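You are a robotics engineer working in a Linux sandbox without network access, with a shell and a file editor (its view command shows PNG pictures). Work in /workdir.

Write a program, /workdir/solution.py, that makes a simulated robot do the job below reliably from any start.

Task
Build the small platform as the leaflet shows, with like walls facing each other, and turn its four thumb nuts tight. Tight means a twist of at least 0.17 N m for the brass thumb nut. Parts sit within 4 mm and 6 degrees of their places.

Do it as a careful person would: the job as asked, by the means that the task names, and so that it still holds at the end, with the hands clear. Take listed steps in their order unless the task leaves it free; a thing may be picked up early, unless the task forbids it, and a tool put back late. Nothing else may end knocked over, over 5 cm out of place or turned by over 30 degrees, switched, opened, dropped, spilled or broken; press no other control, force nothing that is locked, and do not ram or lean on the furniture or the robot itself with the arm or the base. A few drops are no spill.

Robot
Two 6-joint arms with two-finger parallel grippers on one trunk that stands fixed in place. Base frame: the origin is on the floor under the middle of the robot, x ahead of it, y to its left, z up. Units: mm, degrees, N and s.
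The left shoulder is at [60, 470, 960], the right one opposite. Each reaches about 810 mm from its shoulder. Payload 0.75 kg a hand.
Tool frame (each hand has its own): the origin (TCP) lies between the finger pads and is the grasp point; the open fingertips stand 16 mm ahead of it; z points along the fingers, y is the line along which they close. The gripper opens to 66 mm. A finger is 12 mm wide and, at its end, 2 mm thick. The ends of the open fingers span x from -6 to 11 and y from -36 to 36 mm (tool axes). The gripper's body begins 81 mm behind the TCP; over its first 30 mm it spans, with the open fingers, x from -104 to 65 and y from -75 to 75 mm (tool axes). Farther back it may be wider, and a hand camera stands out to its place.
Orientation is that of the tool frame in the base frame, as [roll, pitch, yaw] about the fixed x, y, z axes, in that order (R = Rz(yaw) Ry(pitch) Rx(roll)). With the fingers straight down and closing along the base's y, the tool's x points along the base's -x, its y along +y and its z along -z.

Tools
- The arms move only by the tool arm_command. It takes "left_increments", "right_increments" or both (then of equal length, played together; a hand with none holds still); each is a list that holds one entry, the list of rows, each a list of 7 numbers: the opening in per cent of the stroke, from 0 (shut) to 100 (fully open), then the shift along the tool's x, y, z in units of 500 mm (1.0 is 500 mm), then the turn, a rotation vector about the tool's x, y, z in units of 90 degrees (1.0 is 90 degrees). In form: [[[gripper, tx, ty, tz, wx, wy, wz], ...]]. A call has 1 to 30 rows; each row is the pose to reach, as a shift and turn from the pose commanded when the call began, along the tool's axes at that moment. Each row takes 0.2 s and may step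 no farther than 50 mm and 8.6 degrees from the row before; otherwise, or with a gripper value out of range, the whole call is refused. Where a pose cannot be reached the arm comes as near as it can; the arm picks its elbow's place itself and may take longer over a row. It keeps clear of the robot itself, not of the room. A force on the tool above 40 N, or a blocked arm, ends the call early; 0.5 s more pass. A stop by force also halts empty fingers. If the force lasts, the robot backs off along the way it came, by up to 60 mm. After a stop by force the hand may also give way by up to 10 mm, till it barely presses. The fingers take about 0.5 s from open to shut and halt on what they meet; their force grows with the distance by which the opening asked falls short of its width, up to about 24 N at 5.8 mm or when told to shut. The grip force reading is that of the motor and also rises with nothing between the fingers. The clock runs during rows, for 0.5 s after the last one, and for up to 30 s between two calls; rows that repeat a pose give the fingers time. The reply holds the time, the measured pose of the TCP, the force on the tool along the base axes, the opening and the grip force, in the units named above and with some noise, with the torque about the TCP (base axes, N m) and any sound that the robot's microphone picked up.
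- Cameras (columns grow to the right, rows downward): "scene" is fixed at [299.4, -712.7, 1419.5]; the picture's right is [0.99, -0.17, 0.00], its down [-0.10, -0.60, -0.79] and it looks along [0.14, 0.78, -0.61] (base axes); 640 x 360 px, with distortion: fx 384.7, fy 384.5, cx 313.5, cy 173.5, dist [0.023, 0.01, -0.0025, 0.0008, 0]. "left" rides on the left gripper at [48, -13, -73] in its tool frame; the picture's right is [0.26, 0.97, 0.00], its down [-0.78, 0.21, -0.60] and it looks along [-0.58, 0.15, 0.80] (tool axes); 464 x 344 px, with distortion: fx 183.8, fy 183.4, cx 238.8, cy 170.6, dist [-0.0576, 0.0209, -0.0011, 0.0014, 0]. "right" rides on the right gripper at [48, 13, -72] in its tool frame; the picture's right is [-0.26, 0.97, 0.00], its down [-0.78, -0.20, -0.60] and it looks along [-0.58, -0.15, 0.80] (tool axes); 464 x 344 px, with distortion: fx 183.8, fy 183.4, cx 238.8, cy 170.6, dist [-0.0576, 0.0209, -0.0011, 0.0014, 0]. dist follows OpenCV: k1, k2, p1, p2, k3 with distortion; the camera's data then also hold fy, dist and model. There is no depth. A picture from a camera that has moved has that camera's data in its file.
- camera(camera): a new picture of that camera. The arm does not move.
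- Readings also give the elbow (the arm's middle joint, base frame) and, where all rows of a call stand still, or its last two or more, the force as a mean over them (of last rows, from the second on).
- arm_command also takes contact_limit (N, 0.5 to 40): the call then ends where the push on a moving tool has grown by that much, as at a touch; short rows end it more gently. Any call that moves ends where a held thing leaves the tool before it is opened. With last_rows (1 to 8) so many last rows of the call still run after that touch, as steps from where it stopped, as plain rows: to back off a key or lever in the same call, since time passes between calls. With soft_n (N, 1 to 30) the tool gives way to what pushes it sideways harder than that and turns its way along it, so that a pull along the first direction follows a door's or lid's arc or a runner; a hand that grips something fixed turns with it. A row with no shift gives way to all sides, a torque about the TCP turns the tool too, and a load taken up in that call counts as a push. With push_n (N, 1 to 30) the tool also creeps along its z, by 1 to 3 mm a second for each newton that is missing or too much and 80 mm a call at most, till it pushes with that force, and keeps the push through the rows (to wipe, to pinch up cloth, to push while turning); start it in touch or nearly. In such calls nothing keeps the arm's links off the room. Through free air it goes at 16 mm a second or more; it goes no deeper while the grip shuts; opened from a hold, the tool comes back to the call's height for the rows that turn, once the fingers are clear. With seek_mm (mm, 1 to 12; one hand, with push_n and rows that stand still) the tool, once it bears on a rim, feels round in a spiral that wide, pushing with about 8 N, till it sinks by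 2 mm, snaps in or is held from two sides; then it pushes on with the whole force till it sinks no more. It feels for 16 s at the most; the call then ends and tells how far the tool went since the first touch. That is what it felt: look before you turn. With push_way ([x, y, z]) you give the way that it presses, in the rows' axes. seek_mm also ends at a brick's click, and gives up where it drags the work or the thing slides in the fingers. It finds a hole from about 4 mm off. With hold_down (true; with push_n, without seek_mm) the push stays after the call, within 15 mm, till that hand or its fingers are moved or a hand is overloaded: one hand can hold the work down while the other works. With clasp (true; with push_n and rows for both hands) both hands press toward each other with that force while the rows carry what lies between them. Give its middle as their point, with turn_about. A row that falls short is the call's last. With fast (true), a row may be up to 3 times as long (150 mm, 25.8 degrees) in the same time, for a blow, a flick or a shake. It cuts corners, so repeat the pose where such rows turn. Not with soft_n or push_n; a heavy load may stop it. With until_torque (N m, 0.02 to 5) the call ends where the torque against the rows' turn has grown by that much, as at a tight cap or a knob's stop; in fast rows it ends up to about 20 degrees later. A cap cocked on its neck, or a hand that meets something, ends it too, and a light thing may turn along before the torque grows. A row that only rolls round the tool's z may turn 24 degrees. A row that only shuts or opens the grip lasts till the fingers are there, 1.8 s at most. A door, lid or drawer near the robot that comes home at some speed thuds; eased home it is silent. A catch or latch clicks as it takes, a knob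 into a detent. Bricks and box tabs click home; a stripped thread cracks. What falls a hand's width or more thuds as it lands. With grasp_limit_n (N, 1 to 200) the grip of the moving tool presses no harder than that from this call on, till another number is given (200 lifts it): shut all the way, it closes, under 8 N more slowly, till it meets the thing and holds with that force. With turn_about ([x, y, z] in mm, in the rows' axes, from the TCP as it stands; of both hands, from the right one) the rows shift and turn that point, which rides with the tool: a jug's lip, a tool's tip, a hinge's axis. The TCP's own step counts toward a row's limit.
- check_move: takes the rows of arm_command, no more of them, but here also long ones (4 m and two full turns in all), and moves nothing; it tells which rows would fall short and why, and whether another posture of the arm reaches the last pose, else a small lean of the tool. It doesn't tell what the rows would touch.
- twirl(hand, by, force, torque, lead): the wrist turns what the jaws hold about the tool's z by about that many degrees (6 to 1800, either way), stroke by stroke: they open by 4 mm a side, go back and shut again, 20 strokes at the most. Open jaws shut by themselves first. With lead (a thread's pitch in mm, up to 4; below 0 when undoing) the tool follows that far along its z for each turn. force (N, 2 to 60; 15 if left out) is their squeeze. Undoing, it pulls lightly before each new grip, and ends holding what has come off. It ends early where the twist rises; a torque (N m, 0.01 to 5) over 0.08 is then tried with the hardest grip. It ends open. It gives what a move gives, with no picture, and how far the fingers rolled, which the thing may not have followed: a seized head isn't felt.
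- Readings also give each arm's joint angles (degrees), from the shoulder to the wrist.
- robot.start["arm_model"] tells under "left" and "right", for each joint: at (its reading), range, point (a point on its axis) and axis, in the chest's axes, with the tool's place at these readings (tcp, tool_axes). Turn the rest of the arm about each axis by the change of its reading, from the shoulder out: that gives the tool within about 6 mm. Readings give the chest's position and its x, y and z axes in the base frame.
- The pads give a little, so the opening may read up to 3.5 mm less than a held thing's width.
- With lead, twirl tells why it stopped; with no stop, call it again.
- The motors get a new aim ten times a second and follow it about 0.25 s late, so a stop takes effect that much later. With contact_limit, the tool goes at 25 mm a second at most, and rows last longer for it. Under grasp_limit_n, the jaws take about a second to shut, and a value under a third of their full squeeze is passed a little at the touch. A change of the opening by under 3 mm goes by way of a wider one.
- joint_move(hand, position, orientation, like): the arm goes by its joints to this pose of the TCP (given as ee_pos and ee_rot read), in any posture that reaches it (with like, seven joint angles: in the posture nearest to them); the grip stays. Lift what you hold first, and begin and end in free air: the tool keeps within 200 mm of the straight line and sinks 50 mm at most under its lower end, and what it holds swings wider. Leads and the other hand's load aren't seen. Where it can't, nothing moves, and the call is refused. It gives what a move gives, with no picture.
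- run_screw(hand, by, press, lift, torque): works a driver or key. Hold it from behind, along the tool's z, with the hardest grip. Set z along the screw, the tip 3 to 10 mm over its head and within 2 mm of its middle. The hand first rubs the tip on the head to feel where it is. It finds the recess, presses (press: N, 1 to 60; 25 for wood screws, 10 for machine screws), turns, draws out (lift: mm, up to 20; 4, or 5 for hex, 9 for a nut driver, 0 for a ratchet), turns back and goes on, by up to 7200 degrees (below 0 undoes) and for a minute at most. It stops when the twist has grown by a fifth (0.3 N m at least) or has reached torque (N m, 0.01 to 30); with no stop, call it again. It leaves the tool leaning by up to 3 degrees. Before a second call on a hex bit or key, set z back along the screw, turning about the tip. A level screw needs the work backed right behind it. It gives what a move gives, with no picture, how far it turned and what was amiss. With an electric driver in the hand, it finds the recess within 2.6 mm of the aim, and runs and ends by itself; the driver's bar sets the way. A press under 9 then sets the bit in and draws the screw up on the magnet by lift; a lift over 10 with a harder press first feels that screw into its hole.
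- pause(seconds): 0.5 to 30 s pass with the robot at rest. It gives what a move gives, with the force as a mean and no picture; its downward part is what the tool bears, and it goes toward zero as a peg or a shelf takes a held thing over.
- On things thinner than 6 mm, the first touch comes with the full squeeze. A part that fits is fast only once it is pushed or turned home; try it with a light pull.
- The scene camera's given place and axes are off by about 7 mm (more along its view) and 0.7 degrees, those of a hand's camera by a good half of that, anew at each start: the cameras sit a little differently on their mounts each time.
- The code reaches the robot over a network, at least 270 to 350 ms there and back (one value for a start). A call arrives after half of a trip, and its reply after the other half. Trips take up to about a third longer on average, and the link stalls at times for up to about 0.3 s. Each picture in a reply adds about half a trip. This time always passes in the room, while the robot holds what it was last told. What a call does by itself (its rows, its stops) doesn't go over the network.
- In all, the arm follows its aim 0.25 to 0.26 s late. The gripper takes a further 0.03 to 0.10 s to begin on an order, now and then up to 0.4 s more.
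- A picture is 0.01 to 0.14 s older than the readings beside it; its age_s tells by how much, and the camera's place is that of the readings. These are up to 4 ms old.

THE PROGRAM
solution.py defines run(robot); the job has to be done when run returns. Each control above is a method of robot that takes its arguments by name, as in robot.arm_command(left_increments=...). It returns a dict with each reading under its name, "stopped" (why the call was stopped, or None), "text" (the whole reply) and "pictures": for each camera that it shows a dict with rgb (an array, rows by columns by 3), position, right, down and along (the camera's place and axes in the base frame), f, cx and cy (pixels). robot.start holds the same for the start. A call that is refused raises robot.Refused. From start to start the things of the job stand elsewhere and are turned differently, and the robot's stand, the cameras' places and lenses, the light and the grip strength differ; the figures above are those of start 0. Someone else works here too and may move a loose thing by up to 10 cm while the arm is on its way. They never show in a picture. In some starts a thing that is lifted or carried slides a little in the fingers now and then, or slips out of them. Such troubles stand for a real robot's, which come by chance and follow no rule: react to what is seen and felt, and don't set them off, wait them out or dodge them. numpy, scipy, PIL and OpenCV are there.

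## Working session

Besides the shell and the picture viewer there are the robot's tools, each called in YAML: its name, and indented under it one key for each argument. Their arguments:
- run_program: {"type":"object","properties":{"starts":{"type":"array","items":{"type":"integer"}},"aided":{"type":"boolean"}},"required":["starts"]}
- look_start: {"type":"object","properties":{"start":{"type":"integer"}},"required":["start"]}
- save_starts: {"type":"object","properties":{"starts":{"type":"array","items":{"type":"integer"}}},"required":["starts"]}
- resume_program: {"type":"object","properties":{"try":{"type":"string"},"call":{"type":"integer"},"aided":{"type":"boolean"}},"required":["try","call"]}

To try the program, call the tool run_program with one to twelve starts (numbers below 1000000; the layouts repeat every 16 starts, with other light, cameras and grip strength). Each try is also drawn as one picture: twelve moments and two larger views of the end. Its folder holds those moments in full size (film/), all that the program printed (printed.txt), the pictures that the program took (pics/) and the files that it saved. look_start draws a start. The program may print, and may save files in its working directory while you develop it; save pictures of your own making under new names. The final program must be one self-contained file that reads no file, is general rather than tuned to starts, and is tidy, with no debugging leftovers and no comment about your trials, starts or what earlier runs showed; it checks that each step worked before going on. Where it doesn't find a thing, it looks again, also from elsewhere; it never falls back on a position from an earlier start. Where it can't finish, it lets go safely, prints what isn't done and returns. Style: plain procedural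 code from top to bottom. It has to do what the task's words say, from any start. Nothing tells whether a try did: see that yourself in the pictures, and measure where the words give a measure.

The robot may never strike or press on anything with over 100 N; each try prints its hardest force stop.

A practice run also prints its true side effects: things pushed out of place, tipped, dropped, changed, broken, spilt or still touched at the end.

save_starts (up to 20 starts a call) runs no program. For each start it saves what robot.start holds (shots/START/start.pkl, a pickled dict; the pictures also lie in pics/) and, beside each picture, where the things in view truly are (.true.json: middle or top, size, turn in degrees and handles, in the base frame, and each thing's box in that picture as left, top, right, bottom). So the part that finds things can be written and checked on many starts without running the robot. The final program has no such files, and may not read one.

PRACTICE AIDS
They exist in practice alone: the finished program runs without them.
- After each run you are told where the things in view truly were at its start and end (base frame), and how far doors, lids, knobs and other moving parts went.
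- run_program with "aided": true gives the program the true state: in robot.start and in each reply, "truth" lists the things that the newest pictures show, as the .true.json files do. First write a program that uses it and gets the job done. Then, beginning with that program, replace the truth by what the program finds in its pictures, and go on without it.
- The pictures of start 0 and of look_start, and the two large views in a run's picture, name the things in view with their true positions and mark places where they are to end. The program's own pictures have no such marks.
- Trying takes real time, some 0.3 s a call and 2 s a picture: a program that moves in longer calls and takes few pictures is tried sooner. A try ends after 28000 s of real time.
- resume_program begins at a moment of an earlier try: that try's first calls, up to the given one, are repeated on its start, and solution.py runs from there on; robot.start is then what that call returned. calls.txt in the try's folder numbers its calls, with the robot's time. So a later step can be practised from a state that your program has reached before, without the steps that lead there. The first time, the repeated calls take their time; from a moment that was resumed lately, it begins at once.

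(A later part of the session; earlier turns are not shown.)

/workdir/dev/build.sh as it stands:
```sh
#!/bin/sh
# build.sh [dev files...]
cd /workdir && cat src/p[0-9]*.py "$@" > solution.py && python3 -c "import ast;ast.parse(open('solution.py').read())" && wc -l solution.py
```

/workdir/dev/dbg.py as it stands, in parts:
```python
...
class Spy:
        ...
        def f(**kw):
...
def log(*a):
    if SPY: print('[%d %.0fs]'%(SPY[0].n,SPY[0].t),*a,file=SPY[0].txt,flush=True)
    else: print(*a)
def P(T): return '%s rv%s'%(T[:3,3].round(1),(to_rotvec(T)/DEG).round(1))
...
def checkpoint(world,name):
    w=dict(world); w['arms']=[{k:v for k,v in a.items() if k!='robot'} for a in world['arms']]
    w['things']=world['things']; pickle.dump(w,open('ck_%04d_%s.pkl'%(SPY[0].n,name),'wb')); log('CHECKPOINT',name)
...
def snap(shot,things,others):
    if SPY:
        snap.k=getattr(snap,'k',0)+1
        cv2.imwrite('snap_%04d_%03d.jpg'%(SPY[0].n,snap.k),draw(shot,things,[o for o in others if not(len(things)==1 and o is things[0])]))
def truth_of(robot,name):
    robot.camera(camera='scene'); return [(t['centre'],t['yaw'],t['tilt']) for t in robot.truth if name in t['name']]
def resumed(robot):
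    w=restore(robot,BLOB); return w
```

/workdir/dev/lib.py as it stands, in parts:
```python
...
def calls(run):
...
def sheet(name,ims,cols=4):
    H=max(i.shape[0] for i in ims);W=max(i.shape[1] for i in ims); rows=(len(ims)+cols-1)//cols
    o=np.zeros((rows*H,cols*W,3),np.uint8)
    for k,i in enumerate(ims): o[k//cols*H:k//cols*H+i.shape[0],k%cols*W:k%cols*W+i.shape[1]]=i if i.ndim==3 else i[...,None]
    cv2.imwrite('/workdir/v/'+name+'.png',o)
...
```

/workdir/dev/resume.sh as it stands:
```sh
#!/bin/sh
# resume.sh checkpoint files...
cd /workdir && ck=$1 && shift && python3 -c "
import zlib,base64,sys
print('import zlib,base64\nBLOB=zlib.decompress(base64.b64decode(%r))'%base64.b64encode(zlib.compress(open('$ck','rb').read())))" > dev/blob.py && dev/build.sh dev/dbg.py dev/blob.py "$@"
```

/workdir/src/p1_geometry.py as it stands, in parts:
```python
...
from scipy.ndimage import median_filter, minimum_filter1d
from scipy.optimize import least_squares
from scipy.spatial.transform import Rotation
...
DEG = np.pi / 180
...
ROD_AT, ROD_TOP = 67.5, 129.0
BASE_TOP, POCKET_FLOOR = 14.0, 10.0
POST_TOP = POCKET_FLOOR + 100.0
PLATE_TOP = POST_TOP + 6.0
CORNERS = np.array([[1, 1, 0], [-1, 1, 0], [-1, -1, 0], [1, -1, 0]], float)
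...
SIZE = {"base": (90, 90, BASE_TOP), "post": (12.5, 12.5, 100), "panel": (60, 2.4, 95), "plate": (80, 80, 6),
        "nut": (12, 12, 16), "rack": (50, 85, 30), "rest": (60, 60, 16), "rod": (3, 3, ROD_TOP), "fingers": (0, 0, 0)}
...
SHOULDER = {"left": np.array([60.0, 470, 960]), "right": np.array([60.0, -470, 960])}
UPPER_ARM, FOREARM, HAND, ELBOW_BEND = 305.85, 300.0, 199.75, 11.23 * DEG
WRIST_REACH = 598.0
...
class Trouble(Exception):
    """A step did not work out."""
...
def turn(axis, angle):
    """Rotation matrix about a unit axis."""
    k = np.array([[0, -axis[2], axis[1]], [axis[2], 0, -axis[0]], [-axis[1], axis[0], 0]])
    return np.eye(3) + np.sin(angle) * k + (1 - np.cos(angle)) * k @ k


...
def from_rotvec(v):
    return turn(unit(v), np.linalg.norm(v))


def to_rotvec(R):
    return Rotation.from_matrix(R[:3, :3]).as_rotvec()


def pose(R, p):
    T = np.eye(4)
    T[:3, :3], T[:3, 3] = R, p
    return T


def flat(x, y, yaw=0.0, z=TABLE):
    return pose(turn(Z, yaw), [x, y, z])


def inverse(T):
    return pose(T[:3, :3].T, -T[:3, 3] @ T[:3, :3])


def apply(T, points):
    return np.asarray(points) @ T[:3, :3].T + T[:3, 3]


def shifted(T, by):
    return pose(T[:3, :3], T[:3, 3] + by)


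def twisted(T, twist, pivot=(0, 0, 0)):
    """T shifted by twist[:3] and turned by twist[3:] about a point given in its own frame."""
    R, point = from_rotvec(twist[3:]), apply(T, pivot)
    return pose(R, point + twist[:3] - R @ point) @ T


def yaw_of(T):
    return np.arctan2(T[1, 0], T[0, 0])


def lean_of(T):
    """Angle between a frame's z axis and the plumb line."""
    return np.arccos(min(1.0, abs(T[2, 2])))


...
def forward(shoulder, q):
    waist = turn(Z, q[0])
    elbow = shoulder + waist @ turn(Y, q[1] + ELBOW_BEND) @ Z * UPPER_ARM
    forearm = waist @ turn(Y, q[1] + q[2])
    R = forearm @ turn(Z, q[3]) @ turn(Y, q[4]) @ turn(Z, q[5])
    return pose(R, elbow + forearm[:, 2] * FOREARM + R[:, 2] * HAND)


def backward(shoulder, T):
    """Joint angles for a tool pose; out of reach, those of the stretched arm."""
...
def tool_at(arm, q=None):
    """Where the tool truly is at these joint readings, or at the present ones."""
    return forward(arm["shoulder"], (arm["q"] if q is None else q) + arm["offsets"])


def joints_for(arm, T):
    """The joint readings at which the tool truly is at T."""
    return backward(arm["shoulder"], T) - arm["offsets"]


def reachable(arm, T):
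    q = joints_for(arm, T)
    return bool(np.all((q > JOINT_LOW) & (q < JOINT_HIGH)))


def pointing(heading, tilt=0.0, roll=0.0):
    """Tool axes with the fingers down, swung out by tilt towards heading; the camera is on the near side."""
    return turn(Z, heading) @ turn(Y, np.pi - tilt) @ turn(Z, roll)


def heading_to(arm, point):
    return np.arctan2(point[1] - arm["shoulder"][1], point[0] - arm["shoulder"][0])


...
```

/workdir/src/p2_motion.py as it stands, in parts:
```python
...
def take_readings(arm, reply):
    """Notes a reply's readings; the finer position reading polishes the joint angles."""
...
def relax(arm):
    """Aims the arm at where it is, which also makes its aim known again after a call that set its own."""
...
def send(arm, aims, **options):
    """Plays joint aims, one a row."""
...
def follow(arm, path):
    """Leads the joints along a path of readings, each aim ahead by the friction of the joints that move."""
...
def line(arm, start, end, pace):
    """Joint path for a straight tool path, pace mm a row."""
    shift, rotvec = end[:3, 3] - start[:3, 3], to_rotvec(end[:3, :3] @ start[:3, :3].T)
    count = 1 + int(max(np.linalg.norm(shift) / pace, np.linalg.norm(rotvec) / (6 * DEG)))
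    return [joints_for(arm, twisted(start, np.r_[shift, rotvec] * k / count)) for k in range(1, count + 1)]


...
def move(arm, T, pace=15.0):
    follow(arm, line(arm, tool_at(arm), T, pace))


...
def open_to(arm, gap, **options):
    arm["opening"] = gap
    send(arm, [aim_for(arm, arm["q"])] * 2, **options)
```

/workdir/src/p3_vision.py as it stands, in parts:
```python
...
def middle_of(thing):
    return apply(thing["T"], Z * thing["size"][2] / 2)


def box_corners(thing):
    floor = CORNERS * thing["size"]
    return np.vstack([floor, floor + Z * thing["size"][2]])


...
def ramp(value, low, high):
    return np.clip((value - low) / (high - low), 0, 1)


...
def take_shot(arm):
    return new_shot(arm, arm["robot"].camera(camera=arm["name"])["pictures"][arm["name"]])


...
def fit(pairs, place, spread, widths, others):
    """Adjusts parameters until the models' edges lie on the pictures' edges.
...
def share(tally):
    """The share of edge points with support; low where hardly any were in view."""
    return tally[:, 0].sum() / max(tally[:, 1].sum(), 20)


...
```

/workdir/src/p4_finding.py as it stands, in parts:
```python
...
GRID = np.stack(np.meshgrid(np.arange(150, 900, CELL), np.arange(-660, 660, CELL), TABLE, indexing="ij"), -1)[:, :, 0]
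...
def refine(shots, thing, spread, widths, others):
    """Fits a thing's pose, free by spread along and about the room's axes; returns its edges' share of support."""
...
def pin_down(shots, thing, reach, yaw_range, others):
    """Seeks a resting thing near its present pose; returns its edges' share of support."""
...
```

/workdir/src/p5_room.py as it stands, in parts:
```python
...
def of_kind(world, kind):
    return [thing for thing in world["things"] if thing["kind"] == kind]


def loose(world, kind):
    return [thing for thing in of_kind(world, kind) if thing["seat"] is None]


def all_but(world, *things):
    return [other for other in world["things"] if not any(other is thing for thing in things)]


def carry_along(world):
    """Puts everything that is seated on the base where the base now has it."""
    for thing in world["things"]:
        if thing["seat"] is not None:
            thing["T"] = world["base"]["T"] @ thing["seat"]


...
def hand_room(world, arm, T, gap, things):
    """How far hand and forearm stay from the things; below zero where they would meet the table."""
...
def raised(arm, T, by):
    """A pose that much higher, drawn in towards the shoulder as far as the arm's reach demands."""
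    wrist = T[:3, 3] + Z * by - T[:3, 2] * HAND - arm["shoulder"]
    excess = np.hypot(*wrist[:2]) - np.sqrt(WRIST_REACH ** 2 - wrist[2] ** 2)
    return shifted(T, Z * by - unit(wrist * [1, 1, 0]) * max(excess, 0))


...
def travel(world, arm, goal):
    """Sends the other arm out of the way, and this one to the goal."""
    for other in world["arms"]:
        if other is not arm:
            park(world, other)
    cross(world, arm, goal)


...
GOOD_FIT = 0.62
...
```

```bash
cd /workdir && cat > dev/b5.py <<'EOF'
exec(open('/workdir/dev/lib.py').read())
cs=calls('013_start9')
Q=np.array([np.delete(c['r']['right_joint angles'],2) for c in cs]); L=np.array([np.delete(c['r']['left_joint angles'],2) for c in cs])
for nm,A in(('R',Q),('L',L)):
  for j in range(6):
    print(nm,j,' '.join('%d'%round(10*v) for v in (A[:60,j]-A[0,j])))
print(Q[0])
for j in range(6):
    print(j,' '.join('%d'%round(10*v) for v in (Q[172:,j]-Q[172,j])))
print(cs[5]['r']['text'])
EOF
python3 dev/b5.py
```

```text
R 0 0 0 0 0 0 0 0 1 1 1 3 3 3 3 3 3 3 3 3 3 2 2 2 2 1 0 -1 -1 -1 -2 -2 -2 -2 -2 -1 -1 -1 0 0 1 1 2 4 4 7 7 7 7 7 7 7 7 7 7 7 7 7 6 6 6
R 1 0 0 0 0 0 0 0 0 0 0 -1 -1 -1 -1 -1 -1 -1 -1 -1 -1 -1 0 0 0 0 0 0 0 0 0 0 0 0 0 0 0 0 0 0 0 -1 -1 -1 -1 -1 -1 -1 -1 -1 -1 -1 -1 -1 -1 -1 -1 -1 -1 -1 -1
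R 2 0 0 0 0 1 1 1 1 1 1 1 1 0 0 0 0 0 0 0 0 -2 -2 -2 -3 -3 -2 -1 -1 -1 -1 -1 -1 -1 -1 -1 -1 -1 0 2 2 2 2 1 0 0 1 1 1 1 1 1 1 4 5 5 5 5 4 4 4
R 3 0 0 0 0 -1 2 2 2 2 2 2 2 2 2 2 2 2 2 2 2 1 1 1 1 1 1 1 1 1 1 1 0 0 0 0 0 2 0 1 0 0 1 1 0 -1 0 0 0 0 0 0 0 0 0 0 0 0 2 2 2
R 4 0 0 0 0 -1 -1 -1 0 1 1 1 1 2 2 2 2 2 2 2 4 7 7 7 7 6 0 -1 -1 -1 -1 0 2 3 3 3 3 3 2 -4 -2 0 0 1 4 -1 -2 -2 -2 -2 -2 -2 -3 -5 -5 -5 -4 -3 1 1 1
R 5 0 0 0 0 0 -1 -1 -1 -1 -1 -1 -1 -1 -1 -1 -1 -1 -1 -2 -2 -1 -1 -1 -1 -1 -1 -1 -1 -1 -1 -1 0 0 0 1 1 0 0 0 0 0 0 0 0 0 0 0 0 0 0 0 0 0 0 0 0 1 1 1 1
L 0 0 0 0 0 0 -1 -1 -1 -1 -1 -1 -1 -1 -1 -1 -1 -1 -1 -1 -1 -1 -1 -1 -1 -1 -1 -1 -1 -1 -1 -1 -1 -1 -1 -1 -1 -1 -1 -1 -1 -1 -1 -1 -1 -1 -1 -1 -1 -1 -1 -1 -1 -1 -1 -1 -1 -1 -1 -1 -1
L 1 0 -1 -1 -1 -1 -1 -1 -1 -1 -1 -1 -1 -1 -1 -1 -1 -1 -1 -1 -1 -1 -1 -1 -1 -1 -1 -1 -1 -1 -2 -2 -2 -2 -2 -2 -2 -2 -2 -2 -2 -2 -2 -2 -2 -2 -2 -2 -2 -2 -2 -2 -2 -2 -2 -2 -2 -2 -2 -2 -2
L 2 0 1 1 1 1 1 1 1 1 1 1 1 1 1 1 1 1 1 1 1 1 1 1 1 1 1 1 1 1 1 1 1 1 1 1 1 1 1 1 1 1 1 1 1 1 1 1 1 1 1 1 1 1 1 1 1 1 1 1 1
L 3 0 0 0 0 0 0 0 0 0 0 0 0 0 0 0 0 0 0 0 0 0 0 0 0 0 0 0 0 0 0 0 0 0 0 0 0 0 0 0 0 0 0 0 0 0 0 0 0 0 0 0 0 0 0 0 0 0 0 0 0
L 4 0 0 0 0 0 0 0 0 0 0 0 0 0 0 0 0 0 0 0 0 0 0 0 0 0 0 0 0 0 0 0 0 0 0 0 0 0 0 0 0 0 0 0 0 0 0 0 0 0 0 0 0 0 0 0 0 0 0 0 0
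L 5 0 0 0 0 0 0 0 0 0 0 0 0 0 0 0 0 0 0 0 1 1 1 1 1 1 1 1 1 1 1 1 1 1 1 1 1 1 1 1 1 1 1 1 1 1 1 1 1 1 1 1 1 1 1 1 1 1 1 1 1
[ 57.   32.1  57.9   4.5  83.3 -55.8]
0 0 0 0 0 0 0 0 0 0 0 0 0 0 0 0 0 0 0 0 0 0 0 0 0 0 0 0 0 0 0 0 0 0 0 0 0 0 0 0 0 0 0 0 0 0 0 0 0 0 0 0 0 0 0 0 0 0 0 0 0 0 0
1 0 0 0 0 0 0 0 0 0 0 0 0 0 0 0 0 0 0 0 0 0 0 0 0 0 0 0 0 0 0 0 0 0 0 0 3 4 5 8 11 14 14 14 14 14 14 14 14 14 13 13 12 6 6 5 0 -1 -1 -7 -8 -8 -7
2 0 0 0 0 0 -1 -1 -1 -1 -1 -1 -1 -1 -1 -1 -1 -2 -2 -2 -2 -2 -2 -1 -1 -1 -1 -1 -1 -1 0 -1 -1 0 0 0 1 1 1 1 0 0 0 0 0 0 0 -2 -2 -2 -2 -2 -2 0 0 -2 -1 -1 -1 2 2 2 1
3 0 0 0 0 1 2 2 2 8 8 8 8 5 5 4 4 4 1 1 1 -1 -1 -1 -1 -7 -8 -8 -8 -8 -8 -6 -5 -2 -2 -2 -1 -1 -1 -1 0 0 0 -1 -3 -3 -3 -3 0 0 -2 -2 -2 -2 -2 -2 -2 -2 -2 -2 -2 -3 -3
4 0 0 0 1 3 3 3 3 3 3 1 1 -1 -1 1 1 3 3 3 2 2 -1 -1 -1 3 1 -2 -2 -2 -2 -2 0 -3 -3 -4 -1 -2 -2 -3 -1 0 0 2 0 -1 0 4 0 2 0 1 4 -3 2 6 -2 0 4 -3 0 -1 -1
5 0 0 0 0 0 0 0 0 0 0 0 0 0 0 0 0 0 0 0 0 0 0 0 0 0 0 0 0 0 0 0 0 0 0 0 0 0 0 0 0 0 0 0 0 0 0 0 0 0 0 0 0 0 0 0 0 0 0 0 0 0 0
t: 147.7
left_ee_pos: [287.4, 471.7, 1050.9]
left_ee_rot: [179.8, -0.1, 175.9]
left_wrist_force: [0.1, 0.4, 0.2]
left_ft_torque: [0.02, 0.0, 0.0]
left_finger_gap: 65.0
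left_grip_force: 0.0
left_joint angles: [-0.3, -24.9, 0.0, 116.1, -0.2, 88.9, -4.4]
left_elbow: [-13.0, 469.0, 1260.4]
right_ee_pos: [336.6, -13.7, 984.9]
right_ee_rot: [-177.0, 7.7, -67.2]
right_wrist_force: [0.7, 0.9, -0.6]
right_ft_torque: [0.02, -0.06, -0.04]
right_finger_gap: 24.5
right_grip_force: 31.2
right_joint angles: [57.0, 32.1, 0.0, 58.0, 4.7, 83.2, -55.9]
right_elbow: [176.1, -296.3, 1184.3]
right joints allow a turn about the tool's z of: [230.0, -120.0]
chest position: [-0.1, 0.1, 960.0]
chest axes: [[1.0, 0.0, 0.0], [0.0, 1.0, 0.0], [0.0, 0.0, 1.0]]
```

```bash
cd /workdir && cat > dev/x8.py <<'EOF'
def main(robot):
    world=resumed(robot); robot.n=68
    a=world['arms'][1]; take_readings(a,robot.start); a['opening']=0; relax(a)
    q0=a['q'].copy()
    def series(name,f,n=14):
        Q=[]
        for k in range(n): f(k); Q.append((a['q']-q0)/DEG)
        log(name); 
        for j in range(6): log('   ',j,' '.join('%3d'%round(100*v[j]) for v in Q))
    c=a['aim'].copy(); E=np.eye(6)*DEG
    series('pause',lambda k:take_readings(a,robot.pause(seconds=.5)))
    series('still',lambda k:send(a,[c]))
    series('roll',lambda k:send(a,[c+E[5]*.3*(k%2)]))
    series('pause',lambda k:take_readings(a,robot.pause(seconds=.5)),6)
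    series('roll+3 still',lambda k:send(a,[c+E[5]*.3*(k%2)]*4))
    def jm(k):
        keep=a['q']; a['q']=q0+E[5]*.3*(k%2); relax(a)
    series('joint_move',jm)
    series('contact',lambda k:send(a,[c+E[5]*.3*(k%2)],contact_limit=30))
EOF
dev/resume.sh runs/011_start9/ck_0057_survey.pkl dev/x8.py
```

```text
1236 solution.py
```

resume_program:
  try: "012_start9"
  call: 68

```text
start 9: the program ran to its end; ended at 252 s after 91 calls; force stops 0; side effects: kit post is still touched; picture: runs/014_start9/film.png
truly, at the start (base frame, mm): platform base middle [386.0, 65.0, 805.0], turned 106.0 degrees; slotted post middle [557.0, -198.0, 790.0], turned 131.0 degrees; slotted post middle [519.0, -90.0, 790.0], turned -142.0 degrees; slotted post middle [434.0, -76.0, 790.0], turned 82.0 degrees; slotted post middle [405.0, -122.0, 790.0], turned 176.0 degrees; white wall panel middle [414.0, 397.0, 795.0], turned -18.0 degrees; black wall panel middle [402.0, 359.0, 795.0], turned -18.0 degrees; black wall panel middle [377.0, 283.0, 795.0], turned -18.0 degrees; white wall panel middle [390.0, 321.0, 795.0], turned -18.0 degrees; top plate middle [345.0, -339.0, 759.0], turned -81.0 degrees; brass thumb nut middle [271.0, 208.0, 748.0], turned -91.0 degrees; brass thumb nut middle [526.0, 212.0, 748.0], turned 154.0 degrees; brass thumb nut middle [480.0, -177.0, 748.0], turned 92.0 degrees; brass thumb nut middle [327.0, -146.0, 748.0], turned -57.0 degrees; panel rack middle [396.0, 340.0, 755.0], turned -108.0 degrees; leaflet middle [726.0, 55.0, 873.0], turned -89.0 degrees
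truly, at the end (base frame, mm): platform base middle [386.0, 65.0, 805.0], turned 106.0 degrees; slotted post middle [337.0, -17.0, 943.0], turned -164.0 degrees; slotted post middle [519.0, -90.0, 790.0], turned -142.0 degrees; slotted post middle [434.0, -76.0, 790.0], turned 82.0 degrees; white wall panel middle [414.0, 397.0, 795.0], turned -18.0 degrees; black wall panel middle [402.0, 359.0, 795.0], turned -18.0 degrees; black wall panel middle [377.0, 283.0, 795.0], turned -18.0 degrees; white wall panel middle [390.0, 321.0, 795.0], turned -18.0 degrees; top plate middle [345.0, -339.0, 759.0], turned -81.0 degrees; brass thumb nut middle [271.0, 208.0, 748.0], turned -91.0 degrees; brass thumb nut middle [526.0, 212.0, 748.0], turned 154.0 degrees; panel rack middle [396.0, 340.0, 755.0], turned -108.0 degrees; leaflet middle [726.0, 55.0, 873.0], turned -89.0 degrees
```

```bash
cd /workdir && cat runs/014_start9/log.txt | cut -d']' -f2
```

```text
 pause
     0  -2  -2  -1   2   2   3   3   3   4   4   5   6   6   6
     1  -1   0   0  -1  -3  -3  -2  -4  -4  -4  -4  -6  -8  -8
     2   1   2   2   2   6   7   7  10  10  10  10  10  15  15
     3  -1  -1   0  -9  -9  -9  -9  -9  -9  -9 -12 -12 -12 -12
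     4   2   2   2   2  -2  -1  -1  -4  -3  -3  -3  -2  -7  -7
     5   0   0   0   0   0   0   0   0   0   0   0   0   0   0
 still
     0   6   6   7   7   7   7   7   7   7   7   8   8   8   8
     1  -8  -8  -8  -8  -8  -8  -9  -9  -9  -9  -9  -9  -9  -9
     2  15  15  15  15  14  14  14  14  14  14  15  15  15  15
     3 -12 -12 -11 -11 -11 -11 -11 -11 -11 -11 -11 -11 -11 -11
     4  -7  -7  -6  -6  -7  -7  -7  -7  -7  -7  -6  -6  -6  -6
     5   0   0   0   0   0   0   0   0   0   0   0   0   0   0
 roll
     0   8   8   8   8   8   8   8   6   6   6   6   6   6   6
     1  -9 -12 -12 -12 -12 -12 -10  -9  -9  -9  -9 -10 -10  -8
     2  15  18  18  18  18  18  14  13  12  12  12  12  12   8
     3 -11 -11 -11 -11 -11 -11 -11 -11 -12 -12 -12 -12 -12 -12
     4  -6 -10 -10 -10 -10 -10  -6  -8  -8  -8  -8  -8  -8  -3
     5   0   0   0   0   0   0   0   0   0   0   0   0   0   0
 pause
     0   6   6   6   6   6   6
     1  -9  -8  -8  -9  -9  -9
     2   7   6   6   6   6   6
     3 -12 -11 -11 -11 -11 -11
     4  -3  -4  -4  -4  -4  -4
     5   0   0   0   0   0   0
 roll+3 still
     0   6   6   6   6   4   5   5   5   5   5   6   8   7   3
     1  -9  -8 -10 -10 -10 -11 -12 -12 -15 -14 -16 -13 -13 -13
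     2   6   1   7   7   7   8  12  12  21  21  28  21  11  10
     3 -11 -12 -12 -12 -12 -12 -12 -12 -12 -12 -12  -1  -1  -3
     4  -4   0  -3  -3  -2  -2  -3  -2 -22 -22 -24  -3  17  16
     5   0   0   0   0   0   0   0   0   0   0   0  10  10  10
 joint_move
     0   4   3   3   3   3   5   5   5   5   5   5   5   8   8
     1 -11 -11 -11 -11  -9  -9  -9  -9  -9  -7  -5  -4  -4  -5
     2   4   1  -1  -1  -7  -8 -10 -10 -12 -16 -20 -22 -22 -22
     3  -3  -3  -3  -3  -3  -2  -2  -2  -2  -2  -2  -2 -11 -11
     4  19  21  19  19  23  21  20  19  18  22  27  25  25  25
     5  10  10  10  10  10  10  10  10  10  10  10  10  10  10
 contact
     0   8   8   7   7   7   7   7   8   8   8   8   9   9   9
     1  -5  -5  -5  -5  -5  -5  -5  -4  -2  -2  -6  -6  -5  -5
     2 -22 -22 -23 -23 -23 -23 -23 -24 -28 -28 -21 -19 -19 -19
     3 -11 -11 -11 -11 -11 -11 -11 -11 -11 -11 -11 -11 -11 -11
     4  25  25  24  24  24  24  24  23  27  27   7   9   9   9
     5  10  10  10  10  10  10  10  10  10  10  10  10  10  10
 END cpu 0
```

```bash
cd /workdir && cat >> dev/lib.py <<'EOF'
def series(run,name):
    """commanded joints, read joints, joint torques per call"""
    side=1 if name=='right' else -1; sh=SHOULDER[name]; C=None; out=[]
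    for c in calls(run):
        kw,r=c['kw'],c['r']
        if c['name']=='joint_move' and kw['hand']==name: C=pose(Rotation.from_euler('xyz',kw['orientation'],degrees=True).as_matrix(),kw['position'])
        elif name+'_increments' in kw and C is not None:
            row=np.array(kw[name+'_increments'][0][-1]); C=C@pose(from_rotvec(row[4:]*90*DEG),row[1:4]*500)
        if 't' not in r or C is None: continue
        q=np.delete(r[name+'_joint angles'],2)*[side,1,1,side,1,side]*DEG; T=forward(sh,q)
        J=np.array([np.r_[(forward(sh,q+e)[:3,3]-T[:3,3])/1000,to_rotvec(forward(sh,q+e)@inverse(T))] for e in np.eye(6)*1e-5])*1e5
        out.append((backward(sh,C)/DEG,q/DEG,J@np.r_[r[name+'_wrist_force'],r[name+'_ft_torque']]))
    return [np.array(v) for v in zip(*out)]
def plot(name,panels,W=1500,H=190):
    ims=[]
    for curves in panels:
        im=np.full((H,W,3),255,np.uint8); lo=min(np.min(c) for c in curves); hi=max(np.max(c) for c in curves)+1e-9
        for c,col in zip(curves,[(255,0,0),(0,0,255),(0,160,0),(0,0,0)]):
            p=np.c_[np.linspace(60,W-5,len(c)),H-8-(np.array(c)-lo)/(hi-lo)*(H-16)]; cv2.polylines(im,[p.astype(np.int32)],False,col,1,16)
        cv2.putText(im,'%.2f'%hi,(2,14),0,.45,(0,0,0)); cv2.putText(im,'%.2f'%lo,(2,H-5),0,.45,(0,0,0)); im[-1]=0; ims.append(im)
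    sheet(name,ims,1)
EOF
cat > dev/b5.py <<'EOF'
exec(open('/workdir/dev/lib.py').read())
A,Q,Tq=series('013_start9','right'); ps=[]
for j in range(5):
    e=A[:,j]-Q[:,j]; k,b=np.polyfit(e,Tq[:,j],1); print(j,'Nm/deg',k,'zero at',-b/k,'res',np.std(Tq[:,j]-k*e-b),'corr',np.corrcoef(e,Tq[:,j])[0,1])
    ps+=[[A[:,j]-A[0,j],Q[:,j]-Q[0,j],-Tq[:,j]/abs(Tq[:,j]).max()]]
plot('a',ps)
EOF
python3 dev/b5.py
```

```text
0 Nm/deg -0.2411689561365427 zero at -0.0849250972819947 res 0.29065328962727033 corr -0.09154621215819081
1 Nm/deg -0.36092660518934355 zero at 0.6320677677402674 res 0.46744094180591467 corr -0.2257998381265328
2 Nm/deg -0.5243120165138045 zero at 0.2210532539577962 res 0.7875993197883127 corr -0.1216663896401679
3 Nm/deg -0.17150186745451726 zero at -0.11368385209210795 res 0.11410470568261483 corr -0.17519182368709404
4 Nm/deg -1.3533054832011213 zero at 0.10143157664953815 res 0.412998110225268 corr -0.637556304525679
```

View /workdir/v/a.png

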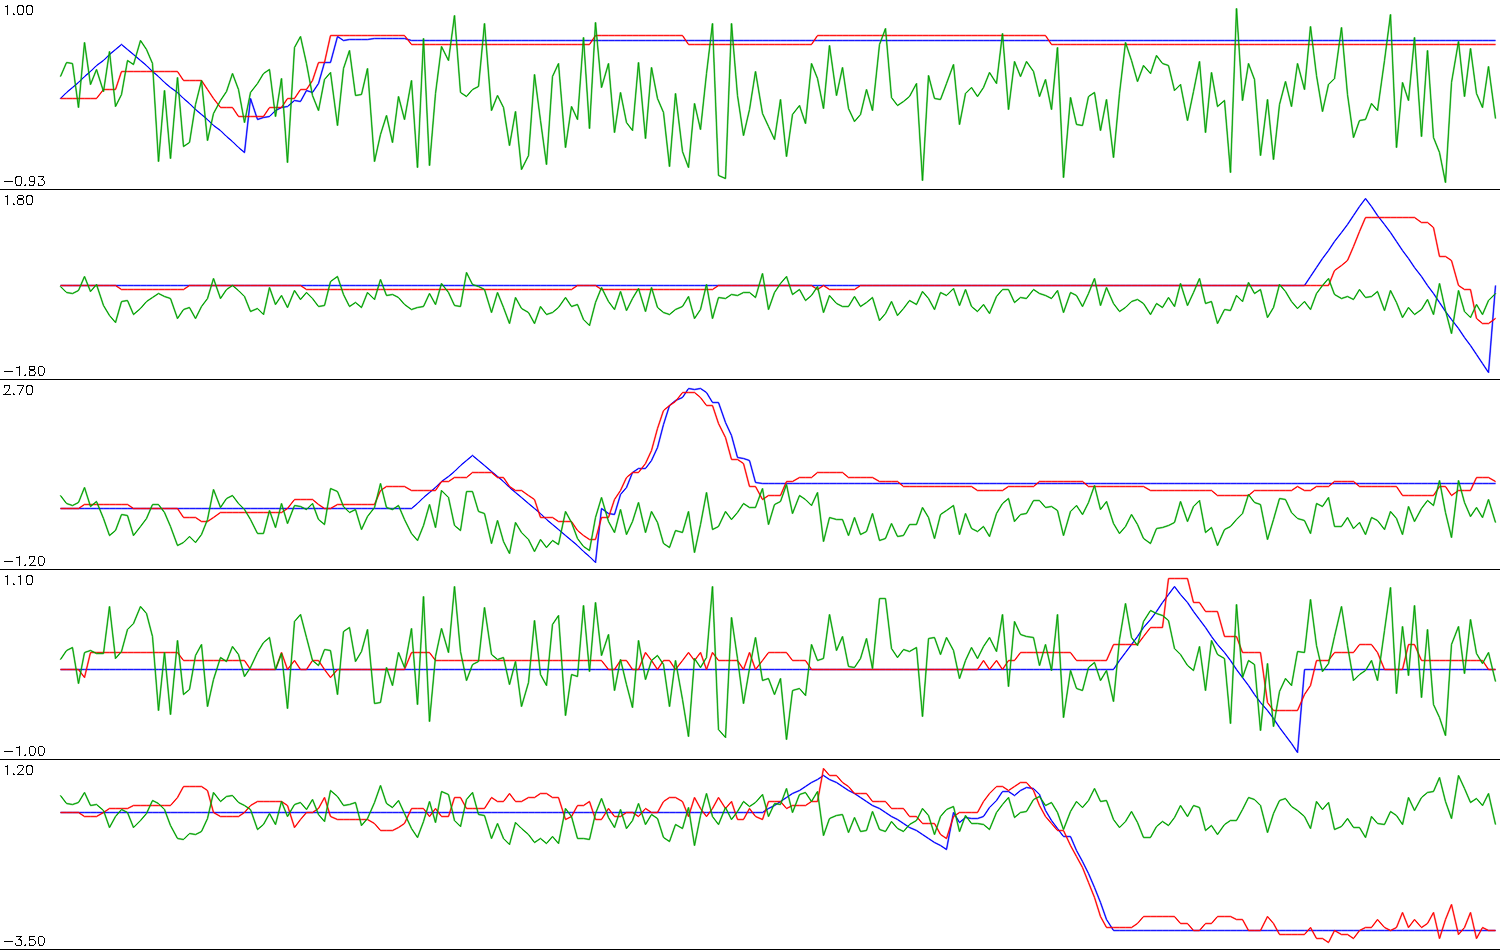

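```bash
cd /workdir
cat > src/p6_handling.py <<'EOF'
# ---------------------------------------------------------------- ways to grip

# The height at which a part is gripped, the point of the pads that takes it there, its width, and the opening
# with which the fingers go round it. They close along the part's y.
GRIPS = {"post": (86, (3, 0, 6), 25, 48), "panel": (83, (3, 0, 6), 5, 26), "plate": (3, (3, 0, 8), 28, 44),
         "nut": (11.5, (0, 0, 8), 24, 44), "rod": (123, (3, 0, 11), 6, 36)}
# How far a part sinks from where it first meets the assembly to its seat.
ENTRY = {"post": ROD_TOP - POCKET_FLOOR, "panel": POST_TOP - BASE_TOP, "plate": ROD_TOP - POST_TOP,
         "nut": ROD_TOP - PLATE_TOP}
TURNS_ALIKE = {"post": 4, "panel": 2, "plate": 2, "nut": 12, "rod": 12}
SEATS = {"post": [pose(np.eye(3), corner * ROD_AT + Z * POCKET_FLOOR) for corner in CORNERS],
         "panel": [flat(0, 0, k * 90 * DEG, BASE_TOP) @ flat(0, ROD_AT, 0, 0) for k in (0, 2, 1, 3)],
         "plate": [flat(0, 0, k * 90 * DEG, POST_TOP) for k in (1, 0)],
         "nut": [pose(np.eye(3), corner * ROD_AT + Z * PLATE_TOP) for corner in CORNERS]}
IMPOSSIBLE = 100.0


def new_grasp(kind, tilt, offset=0, twist=0):
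    """The tool's pose on a part: tilted about the closing line, off the part's middle, or askew on it."""
    height, pad = GRIPS[kind][:2]
    R = pointing(twist * DEG, tilt * DEG)
    return {"T": pose(R, Z * height - X * offset - R @ pad),
            "cost": (tilt / 25) ** 2 + (tilt < 0) + offset / 20 + abs(twist),
            "seats": not twist and abs(tilt) <= (0 if kind == "nut" else 40)}


GRASPS = {"post": [new_grasp("post", tilt) for tilt in range(-50, 71, 10)]
          + [new_grasp("post", tilt, 0, twist) for tilt in (50, 60, 70) for twist in (-14, 14)],
          "panel": [new_grasp("panel", tilt, offset) for tilt in range(0, 41, 10) for offset in (0, 35)],
          "plate": [new_grasp("plate", tilt) for tilt in range(0, 41, 10)],
          "nut": [new_grasp("nut", tilt) for tilt in (-35, 0, 15, 30, 45, 55, 65)],
          "rod": [new_grasp("rod", tilt) for tilt in range(0, 46, 15)]}


def alike(kind, T):
    """All poses in which a part fills the same room as in T."""
    over = pose(turn(Y, np.pi), Z * SIZE[kind][2])
    return [T @ flip @ flat(0, 0, 2 * np.pi * k / TURNS_ALIKE[kind], 0)
            for flip in (np.eye(4), over) for k in range(TURNS_ALIKE[kind])]


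def ways(world, arm, part, T, numbers, lift):
    """For each of these grasps by which the arm can lift the part from T: a cost, and the pose alike to use."""
    kind, others, best = part["kind"], all_but(world, part, *of_kind(world, "rest")), {}
    poses = alike(kind, T)
    for number in numbers:
        grasp, options = GRASPS[kind][number], []
        for same in poses:
            tool = same @ grasp["T"]
            if tool[2, 2] > -0.3 or abs(tool[2, 1]) > 0.4:
                continue
            stretch = max(np.linalg.norm(apply(tool, -Z * HAND) + Z * up - arm["shoulder"]) for up in (0, lift))
            if stretch < WRIST_REACH and reachable(arm, tool) and reachable(arm, raised(arm, tool, 170)):
                q = joints_for(arm, tool) / DEG
                options.append((grasp["cost"] + (q[5] / 140) ** 4 + (q[3] / 60) ** 2 + 2 * ramp(stretch, 560, 600), same))
        for cost, same in sorted(options, key=lambda option: option[0]):
            if cost < best.get(number, [np.inf])[0]:
                room = min(hand_room(world, arm, raised(arm, same @ grasp["T"], up), GRIPS[kind][3], others)
                           for up in (2, 30, 60, 100))
                cost += 3 * ramp(room, 12, 2)
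                if room > 1 and cost < best.get(number, [np.inf])[0]:
                    best[number] = cost, same
    return best


def ways_to_pick(world, arm, part):
    return ways(world, arm, part, part["T"], range(len(GRASPS[part["kind"]])), 35)


def ways_to_seat(world, arm, part, seat):
    numbers = [number for number, grasp in enumerate(GRASPS[part["kind"]]) if grasp["seats"]]
    return ways(world, arm, part, world["base"]["T"] @ seat, numbers, ENTRY[part["kind"]] + 8)


# ---------------------------------------------------------------- picking and putting down

def miss(arm, T):
    """How far the tool, or the foot of what it holds, is from where T would have it."""
    point = arm["grip"][:3, 3] if arm["held"] else Z * 8
    return apply(tool_at(arm), point) - apply(T, point)


def nudge_to(arm, T, within):
    """Repeats short moves till the hand is close to T."""
    for _ in range(5):
        if np.linalg.norm(miss(arm, T) * [1, 1, 0.7]) < within:
            break
        move(arm, T, 3)
        log("  nudge", miss(arm, T))


def check_grip(world, arm, shot):
    """Measures how the part sits in the fingers."""
    part, grip, tool = arm["held"], arm["grip"], tool_at(arm)

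    def place(twist):
        arm["grip"] = twisted(grip, twist, Z * GRIPS[part["kind"]][0])
        part["T"] = tool @ arm["grip"]

    spread = np.array([3, 0.7, 3, DEG, 4 * DEG, 1.5 * DEG])
    support = share(fit([(shot, part)], place, spread, (5, 3, 2, 1.2, 0.8), all_but(world, part)))
    log("  grip", round(support, 2), P(arm["grip"] @ inverse(grip)), "gap", arm["gap"])
    snap(shot, [part], world["things"])
    if arm["gap"] < GRIPS[part["kind"]][2] - 4 or support < 0.5:
        raise Trouble(f"the {part['kind']} is not in the fingers as it should be")


def pick(world, arm, part, T, number):
    """Grips a part, which stands as in T, and lifts it a little."""
    kind, grasp = part["kind"], GRASPS[part["kind"]][number]["T"]
    part["T"], arm["opening"] = T, GRIPS[kind][3]
    travel(world, arm, raised(arm, T @ grasp, 55))
    shot = take_shot(arm)
    support = pin_down([shot], part, 9, 0 if kind == "nut" else 9 * DEG, world["things"])
    log("pick", kind, arm["name"], round(lean_of(grasp) / DEG), P(T), round(support, 2), P(inverse(T) @ part["T"]))
    snap(shot, [part], world["things"])
    if support < GOOD_FIT:
        raise Trouble(f"the {kind} is not where it was")
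    goal = part["T"] @ grasp
    above = raised(arm, goal, 35)
    follow(arm, line(arm, tool_at(arm), above, 15) + line(arm, above, shifted(goal, Z * 3), 6))
    nudge_to(arm, goal, 1.5)
    open_to(arm, 0)
    arm["held"], arm["grip"] = part, inverse(tool_at(arm)) @ part["T"]
    log("  shut", arm["gap"], miss(arm, goal))
    move(arm, above, 6)
    check_grip(world, arm, take_shot(arm))


def let_go(arm, kind):
    arm["held"] = None
    open_to(arm, GRIPS[kind][3] - 4)
    move(arm, raised(arm, tool_at(arm), 60), 10)


def put_down(world, arm, T):
    part = arm["held"]
    travel(world, arm, raised(arm, T @ inverse(arm["grip"]), 20))
    check_grip(world, arm, take_shot(arm))
    goal = T @ inverse(arm["grip"])
    move(arm, shifted(goal, -Z * 2), 4)
    log("put", P(T), miss(arm, goal))
    let_go(arm, part["kind"])
    part["T"] = flat(*part["T"][:2, 3], yaw_of(part["T"]))
    support = pin_down([take_shot(arm)], part, 9, 0 if part["kind"] == "nut" else 20 * DEG, world["things"])
    log("  stands", round(support, 2), P(inverse(T) @ part["T"]))
    if support < GOOD_FIT:
        raise Trouble(f"the {part['kind']} does not stand where it was put")


# ---------------------------------------------------------------- seating

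def solid(world):
    return all_but(world, *of_kind(world, "rod"))


def seat_part(world, arm, seat):
    part, base = arm["held"], world["base"]
    entry = ENTRY[part["kind"]]

    def over(height):
        return shifted(base["T"] @ seat @ inverse(arm["grip"]), Z * height)

    def height_now():
        return miss(arm, over(0))[2]

    travel(world, arm, raised(arm, over(0), entry + 25))
    for _ in range(4):
        shot = take_shot(arm)
        check_grip(world, arm, shot)
        before = base["T"]
        support = refine([shot], base, [2, 2, 0, 0, 0, DEG], (3, 2, 1.2, 0.8), solid(world))
        carry_along(world)
        log("  base", round(support, 2), P(inverse(before) @ base["T"]))
        snap(shot, [base] + of_kind(world, "post"), solid(world))
        move(arm, over(entry + 6), 6)
        nudge_to(arm, over(entry + 5), 1.5)
        move(arm, over(entry - 5), 2)
        log("  touch", height_now() - entry, miss(arm, over(0))[:2], arm["force"])
        for _ in range(2):
            if height_now() < entry - 3:
                break
            wiggle(arm, over(entry - 6), 2.0)
            log("  wiggle", height_now() - entry, miss(arm, over(0))[:2], arm["force"])
        check_grip(world, arm, take_shot(arm))
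        if height_now() < entry - 2.5 or part["kind"] == "nut":
            break
        move(arm, over(entry + 12), 4)
    if part["kind"] == "nut":
        return
    for height in list(np.arange(entry - 20, 10, -30)) + [4, -4]:
        move(arm, over(height), 5)
        log("  down", height, height_now(), miss(arm, over(0))[:2], arm["force"])
        if height_now() > max(height + 6, 1.5):
            wiggle(arm, over(height_now() - 6), 2.0)
            log("  wiggle", height_now(), miss(arm, over(0))[:2], arm["force"])
    check_grip(world, arm, take_shot(arm))
    log("  end", height_now())
    part["seat"] = seat
    let_go(arm, part["kind"])
    carry_along(world)
    shot = take_shot(arm)
    log("  seated", pin_down([shot], base, 6, 3 * DEG, solid(world)), P(inverse(before) @ base["T"]))
    carry_along(world)
    snap(shot, [part, base], solid(world))


def wiggle(arm, T, radius):
    """Aims round T in a spiral that swells and fades."""
    phases = np.linspace(0, 1, 26)[1:]
    sizes = radius * np.sqrt(np.sin(np.pi * phases) + 1e-9)
    follow(arm, [joints_for(arm, shifted(T, turn(Z, 6.3 * np.pi * phase) @ X * size))
                 for phase, size in zip(phases, sizes)])


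EOF
cat > src/p7_plan.py <<'EOF'
# ---------------------------------------------------------------- which part goes where, by which arm

def free_seats(world, kind, seats):
    taken = [thing["seat"][:2, 3] for thing in of_kind(world, kind) if thing["seat"] is not None]
    return [seat for seat in seats if all(np.linalg.norm(seat[:2, 3] - place) > 5 for place in taken)]


def distance_in_plan(points, thing):
    """How far points are from a thing, seen from above."""
    away = (points - middle_of(thing)) * [1, 1, 0] @ thing["T"][:3, :3]
    return np.linalg.norm(np.maximum(abs(away) - np.array(thing["size"]) * [1, 1, 0.5], 0), axis=-1)


def in_the_way(part, track):
    return any(distance_in_plan(apply(part["T"], box_corners(part)), ghost).min() < 15 for ghost in track)


def match(world, parts, seats, track=()):
    """Pairs parts with seats, easiest first. Each pair names the arms that serve its seat and, if one of them
    can also pick the part up, how."""
    ends = [[ways_to_seat(world, arm, parts[0], seat) for arm in world["arms"]] for seat in seats]
    table = []
    for part in parts:
        picks = [{} if in_the_way(part, track) else ways_to_pick(world, arm, part) for arm in world["arms"]]
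        table.append([])
        for seat_ends in ends:
            users = [arm for arm, end in zip(world["arms"], seat_ends) if end]
            remoteness = min([np.linalg.norm(middle_of(part) - arm["shoulder"]) for arm in users] + [2000])
            options = [{"cost": IMPOSSIBLE + (remoteness / 200) ** 2, "arm": None}]
            for arm, start, end in zip(world["arms"], picks, seat_ends):
                options += [{"cost": start[n][0] + 2 * end[n][0], "arm": arm, "from": start[n][1], "grasp": n,
                             "seat": inverse(world["base"]["T"]) @ end[n][1]} for n in start if n in end]
            table[-1].append(dict(min(options, key=lambda option: option["cost"]), part=part, users=users))
    rows, columns = linear_sum_assignment([[pair["cost"] for pair in row] for row in table])
    return sorted((table[row][column] for row, column in zip(rows, columns)), key=lambda pair: pair["cost"])


def plan_shift(world, part, users, track):
    """A way to set a part down upright where one of the users has it within easy reach; None if there is none."""
    spots = GRID[::5, 35:-35:5].reshape(-1, 3)
    room = np.min([distance_in_plan(spots, thing) for thing in all_but(world, part) + list(track)]
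                  + [spots[:, 0] - np.interp(spots[:, 1], GRID[0, :, 1], world["near edge"]),
                     np.interp(spots[:, 1], GRID[0, :, 1], world["far edge"]) - spots[:, 0]], 0)
    moved = np.linalg.norm((spots - middle_of(part))[:, :2], axis=1)
    reach = np.min([np.linalg.norm((spots - arm["shoulder"])[:, :2], axis=1) for arm in users], 0)
    costs = np.maximum(abs(reach - 430) - 110, 0) / 8 + 4 * ramp(room, 85, 40) + moved / 200
    options = []
    for arm in world["arms"]:
        picks = ways_to_pick(world, arm, part)
        span = np.linalg.norm((spots - arm["shoulder"])[:, :2], axis=1)
        limit = max([WRIST_REACH - 10 + HAND * abs(GRASPS[part["kind"]][n]["T"][0, 2]) for n in picks] + [0])
        usable = np.flatnonzero((room > 40) & (span < limit) & ((moved > 40) | (lean_of(part["T"]) > 1)))
        for k in usable[np.argsort((costs + 5 * ramp(span, 560, 760))[usable])[:12]]:
            spot = flat(*spots[k, :2], heading_to(arm, spots[k]))
            options += [(costs[k] + picks[n][0] + cost, arm, picks[n][1], n, T)
                        for n, (cost, T) in ways(world, arm, part, spot, picks, 25).items()]
    return min(options, key=lambda option: option[0])[1:] if options else None


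def shift_one(world, pairs, track=()):
    """Brings the part of one of these pairs nearer to an arm that serves its seat."""
    for pair in pairs:
        plan = plan_shift(world, pair["part"], pair["users"] or world["arms"], track)
        if plan:
            arm, start, number, end = plan
            pick(world, arm, pair["part"], start, number)
            put_down(world, arm, end)
            return True
    return False


EOF
sed -i 's/^from scipy.optimize import least_squares/from scipy.optimize import least_squares, linear_sum_assignment/' src/p1_geometry.py
cat > dev/x7.py <<'EOF'
def main(robot):
    world=resumed(robot); robot.n=148
    for kind,parts,seats in[('post',lambda:loose(world,'post'),SEATS['post']),('panel',lambda:[p for p in loose(world,'panel') if p['colour']=='white'],SEATS['panel'][:2]),
          ('panel',lambda:loose(world,'panel'),SEATS['panel'][2:]),('plate',lambda:loose(world,'plate'),SEATS['plate']),('nut',lambda:loose(world,'nut'),SEATS['nut'])]:
      while parts():
        t0=time.process_time()
        pairs=match(world,parts(),free_seats(world,kind,seats)); p=pairs[0]
        log('plan',kind,time.process_time()-t0,[round(q['cost'],1) for q in pairs])
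        if not p['arm']:
            assert shift_one(world,pairs); continue
        pick(world,p['arm'],p['part'],p['from'],p['grasp']); seat_part(world,p['arm'],p['seat']); checkpoint(world,kind)
        log(truth_of(robot,kind))
        if kind=='nut': return
EOF
ls runs/012_start9/ck*; dev/resume.sh runs/012_start9/ck_0148_post.pkl dev/x7.py
```

```text
runs/012_start9/ck_0088_post.pkl
runs/012_start9/ck_0118_post.pkl
runs/012_start9/ck_0148_post.pkl
1357 solution.py
```

resume_program:
  try: "012_start9"
  call: 148
  aided: true

```text
start 9: the program ran to its end; ended at 696 s after 205 calls; force stops 0; side effects: kit nut is still touched; picture: runs/015_start9/film.png
truly, at the start (base frame, mm): platform base middle [386.0, 65.0, 805.0], turned 106.0 degrees; slotted post middle [557.0, -198.0, 790.0], turned 131.0 degrees; slotted post middle [519.0, -90.0, 790.0], turned -142.0 degrees; slotted post middle [434.0, -76.0, 790.0], turned 82.0 degrees; slotted post middle [405.0, -122.0, 790.0], turned 176.0 degrees; white wall panel middle [414.0, 397.0, 795.0], turned -18.0 degrees; black wall panel middle [402.0, 359.0, 795.0], turned -18.0 degrees; black wall panel middle [377.0, 283.0, 795.0], turned -18.0 degrees; white wall panel middle [390.0, 321.0, 795.0], turned -18.0 degrees; top plate middle [345.0, -339.0, 759.0], turned -81.0 degrees; brass thumb nut middle [271.0, 208.0, 748.0], turned -91.0 degrees; brass thumb nut middle [526.0, 212.0, 748.0], turned 154.0 degrees; brass thumb nut middle [480.0, -177.0, 748.0], turned 92.0 degrees; brass thumb nut middle [327.0, -146.0, 748.0], turned -57.0 degrees; panel rack middle [396.0, 340.0, 755.0], turned -108.0 degrees; leaflet middle [726.0, 55.0, 873.0], turned -89.0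 degrees
truly, at the end (base frame, mm): platform base middle [385.0, 66.0, 805.0], turned 105.0 degrees; slotted post middle [338.0, -17.0, 800.0], turned -165.0 degrees; slotted post middle [303.0, 113.0, 800.0], turned -75.0 degrees; slotted post middle [468.0, 18.0, 800.0], turned 15.0 degrees; slotted post middle [433.0, 148.0, 800.0], turned -164.0 degrees; white wall panel middle [369.0, 131.0, 801.0], turned 15.0 degrees; black wall panel middle [450.0, 82.0, 801.0], turned -75.0 degrees; black wall panel middle [320.0, 47.0, 801.0], turned -75.0 degrees; white wall panel middle [404.0, 0.0, 801.0], turned 15.0 degrees; top plate middle [389.0, 60.0, 872.0], turned -75.0 degrees; brass thumb nut middle [271.0, 208.0, 748.0], turned -91.0 degrees; brass thumb nut middle [310.0, 104.0, 883.0], turned 138.0 degrees; brass thumb nut middle [480.0, -177.0, 748.0], turned 92.0 degrees; brass thumb nut middle [327.0, -146.0, 748.0], turned -57.0 degrees; panel rack middle [396.0, 340.0, 755.0], turned -108.0 degrees; plate rest middle [345.0, -339.0, 748.0], turned -81.0 degrees
```

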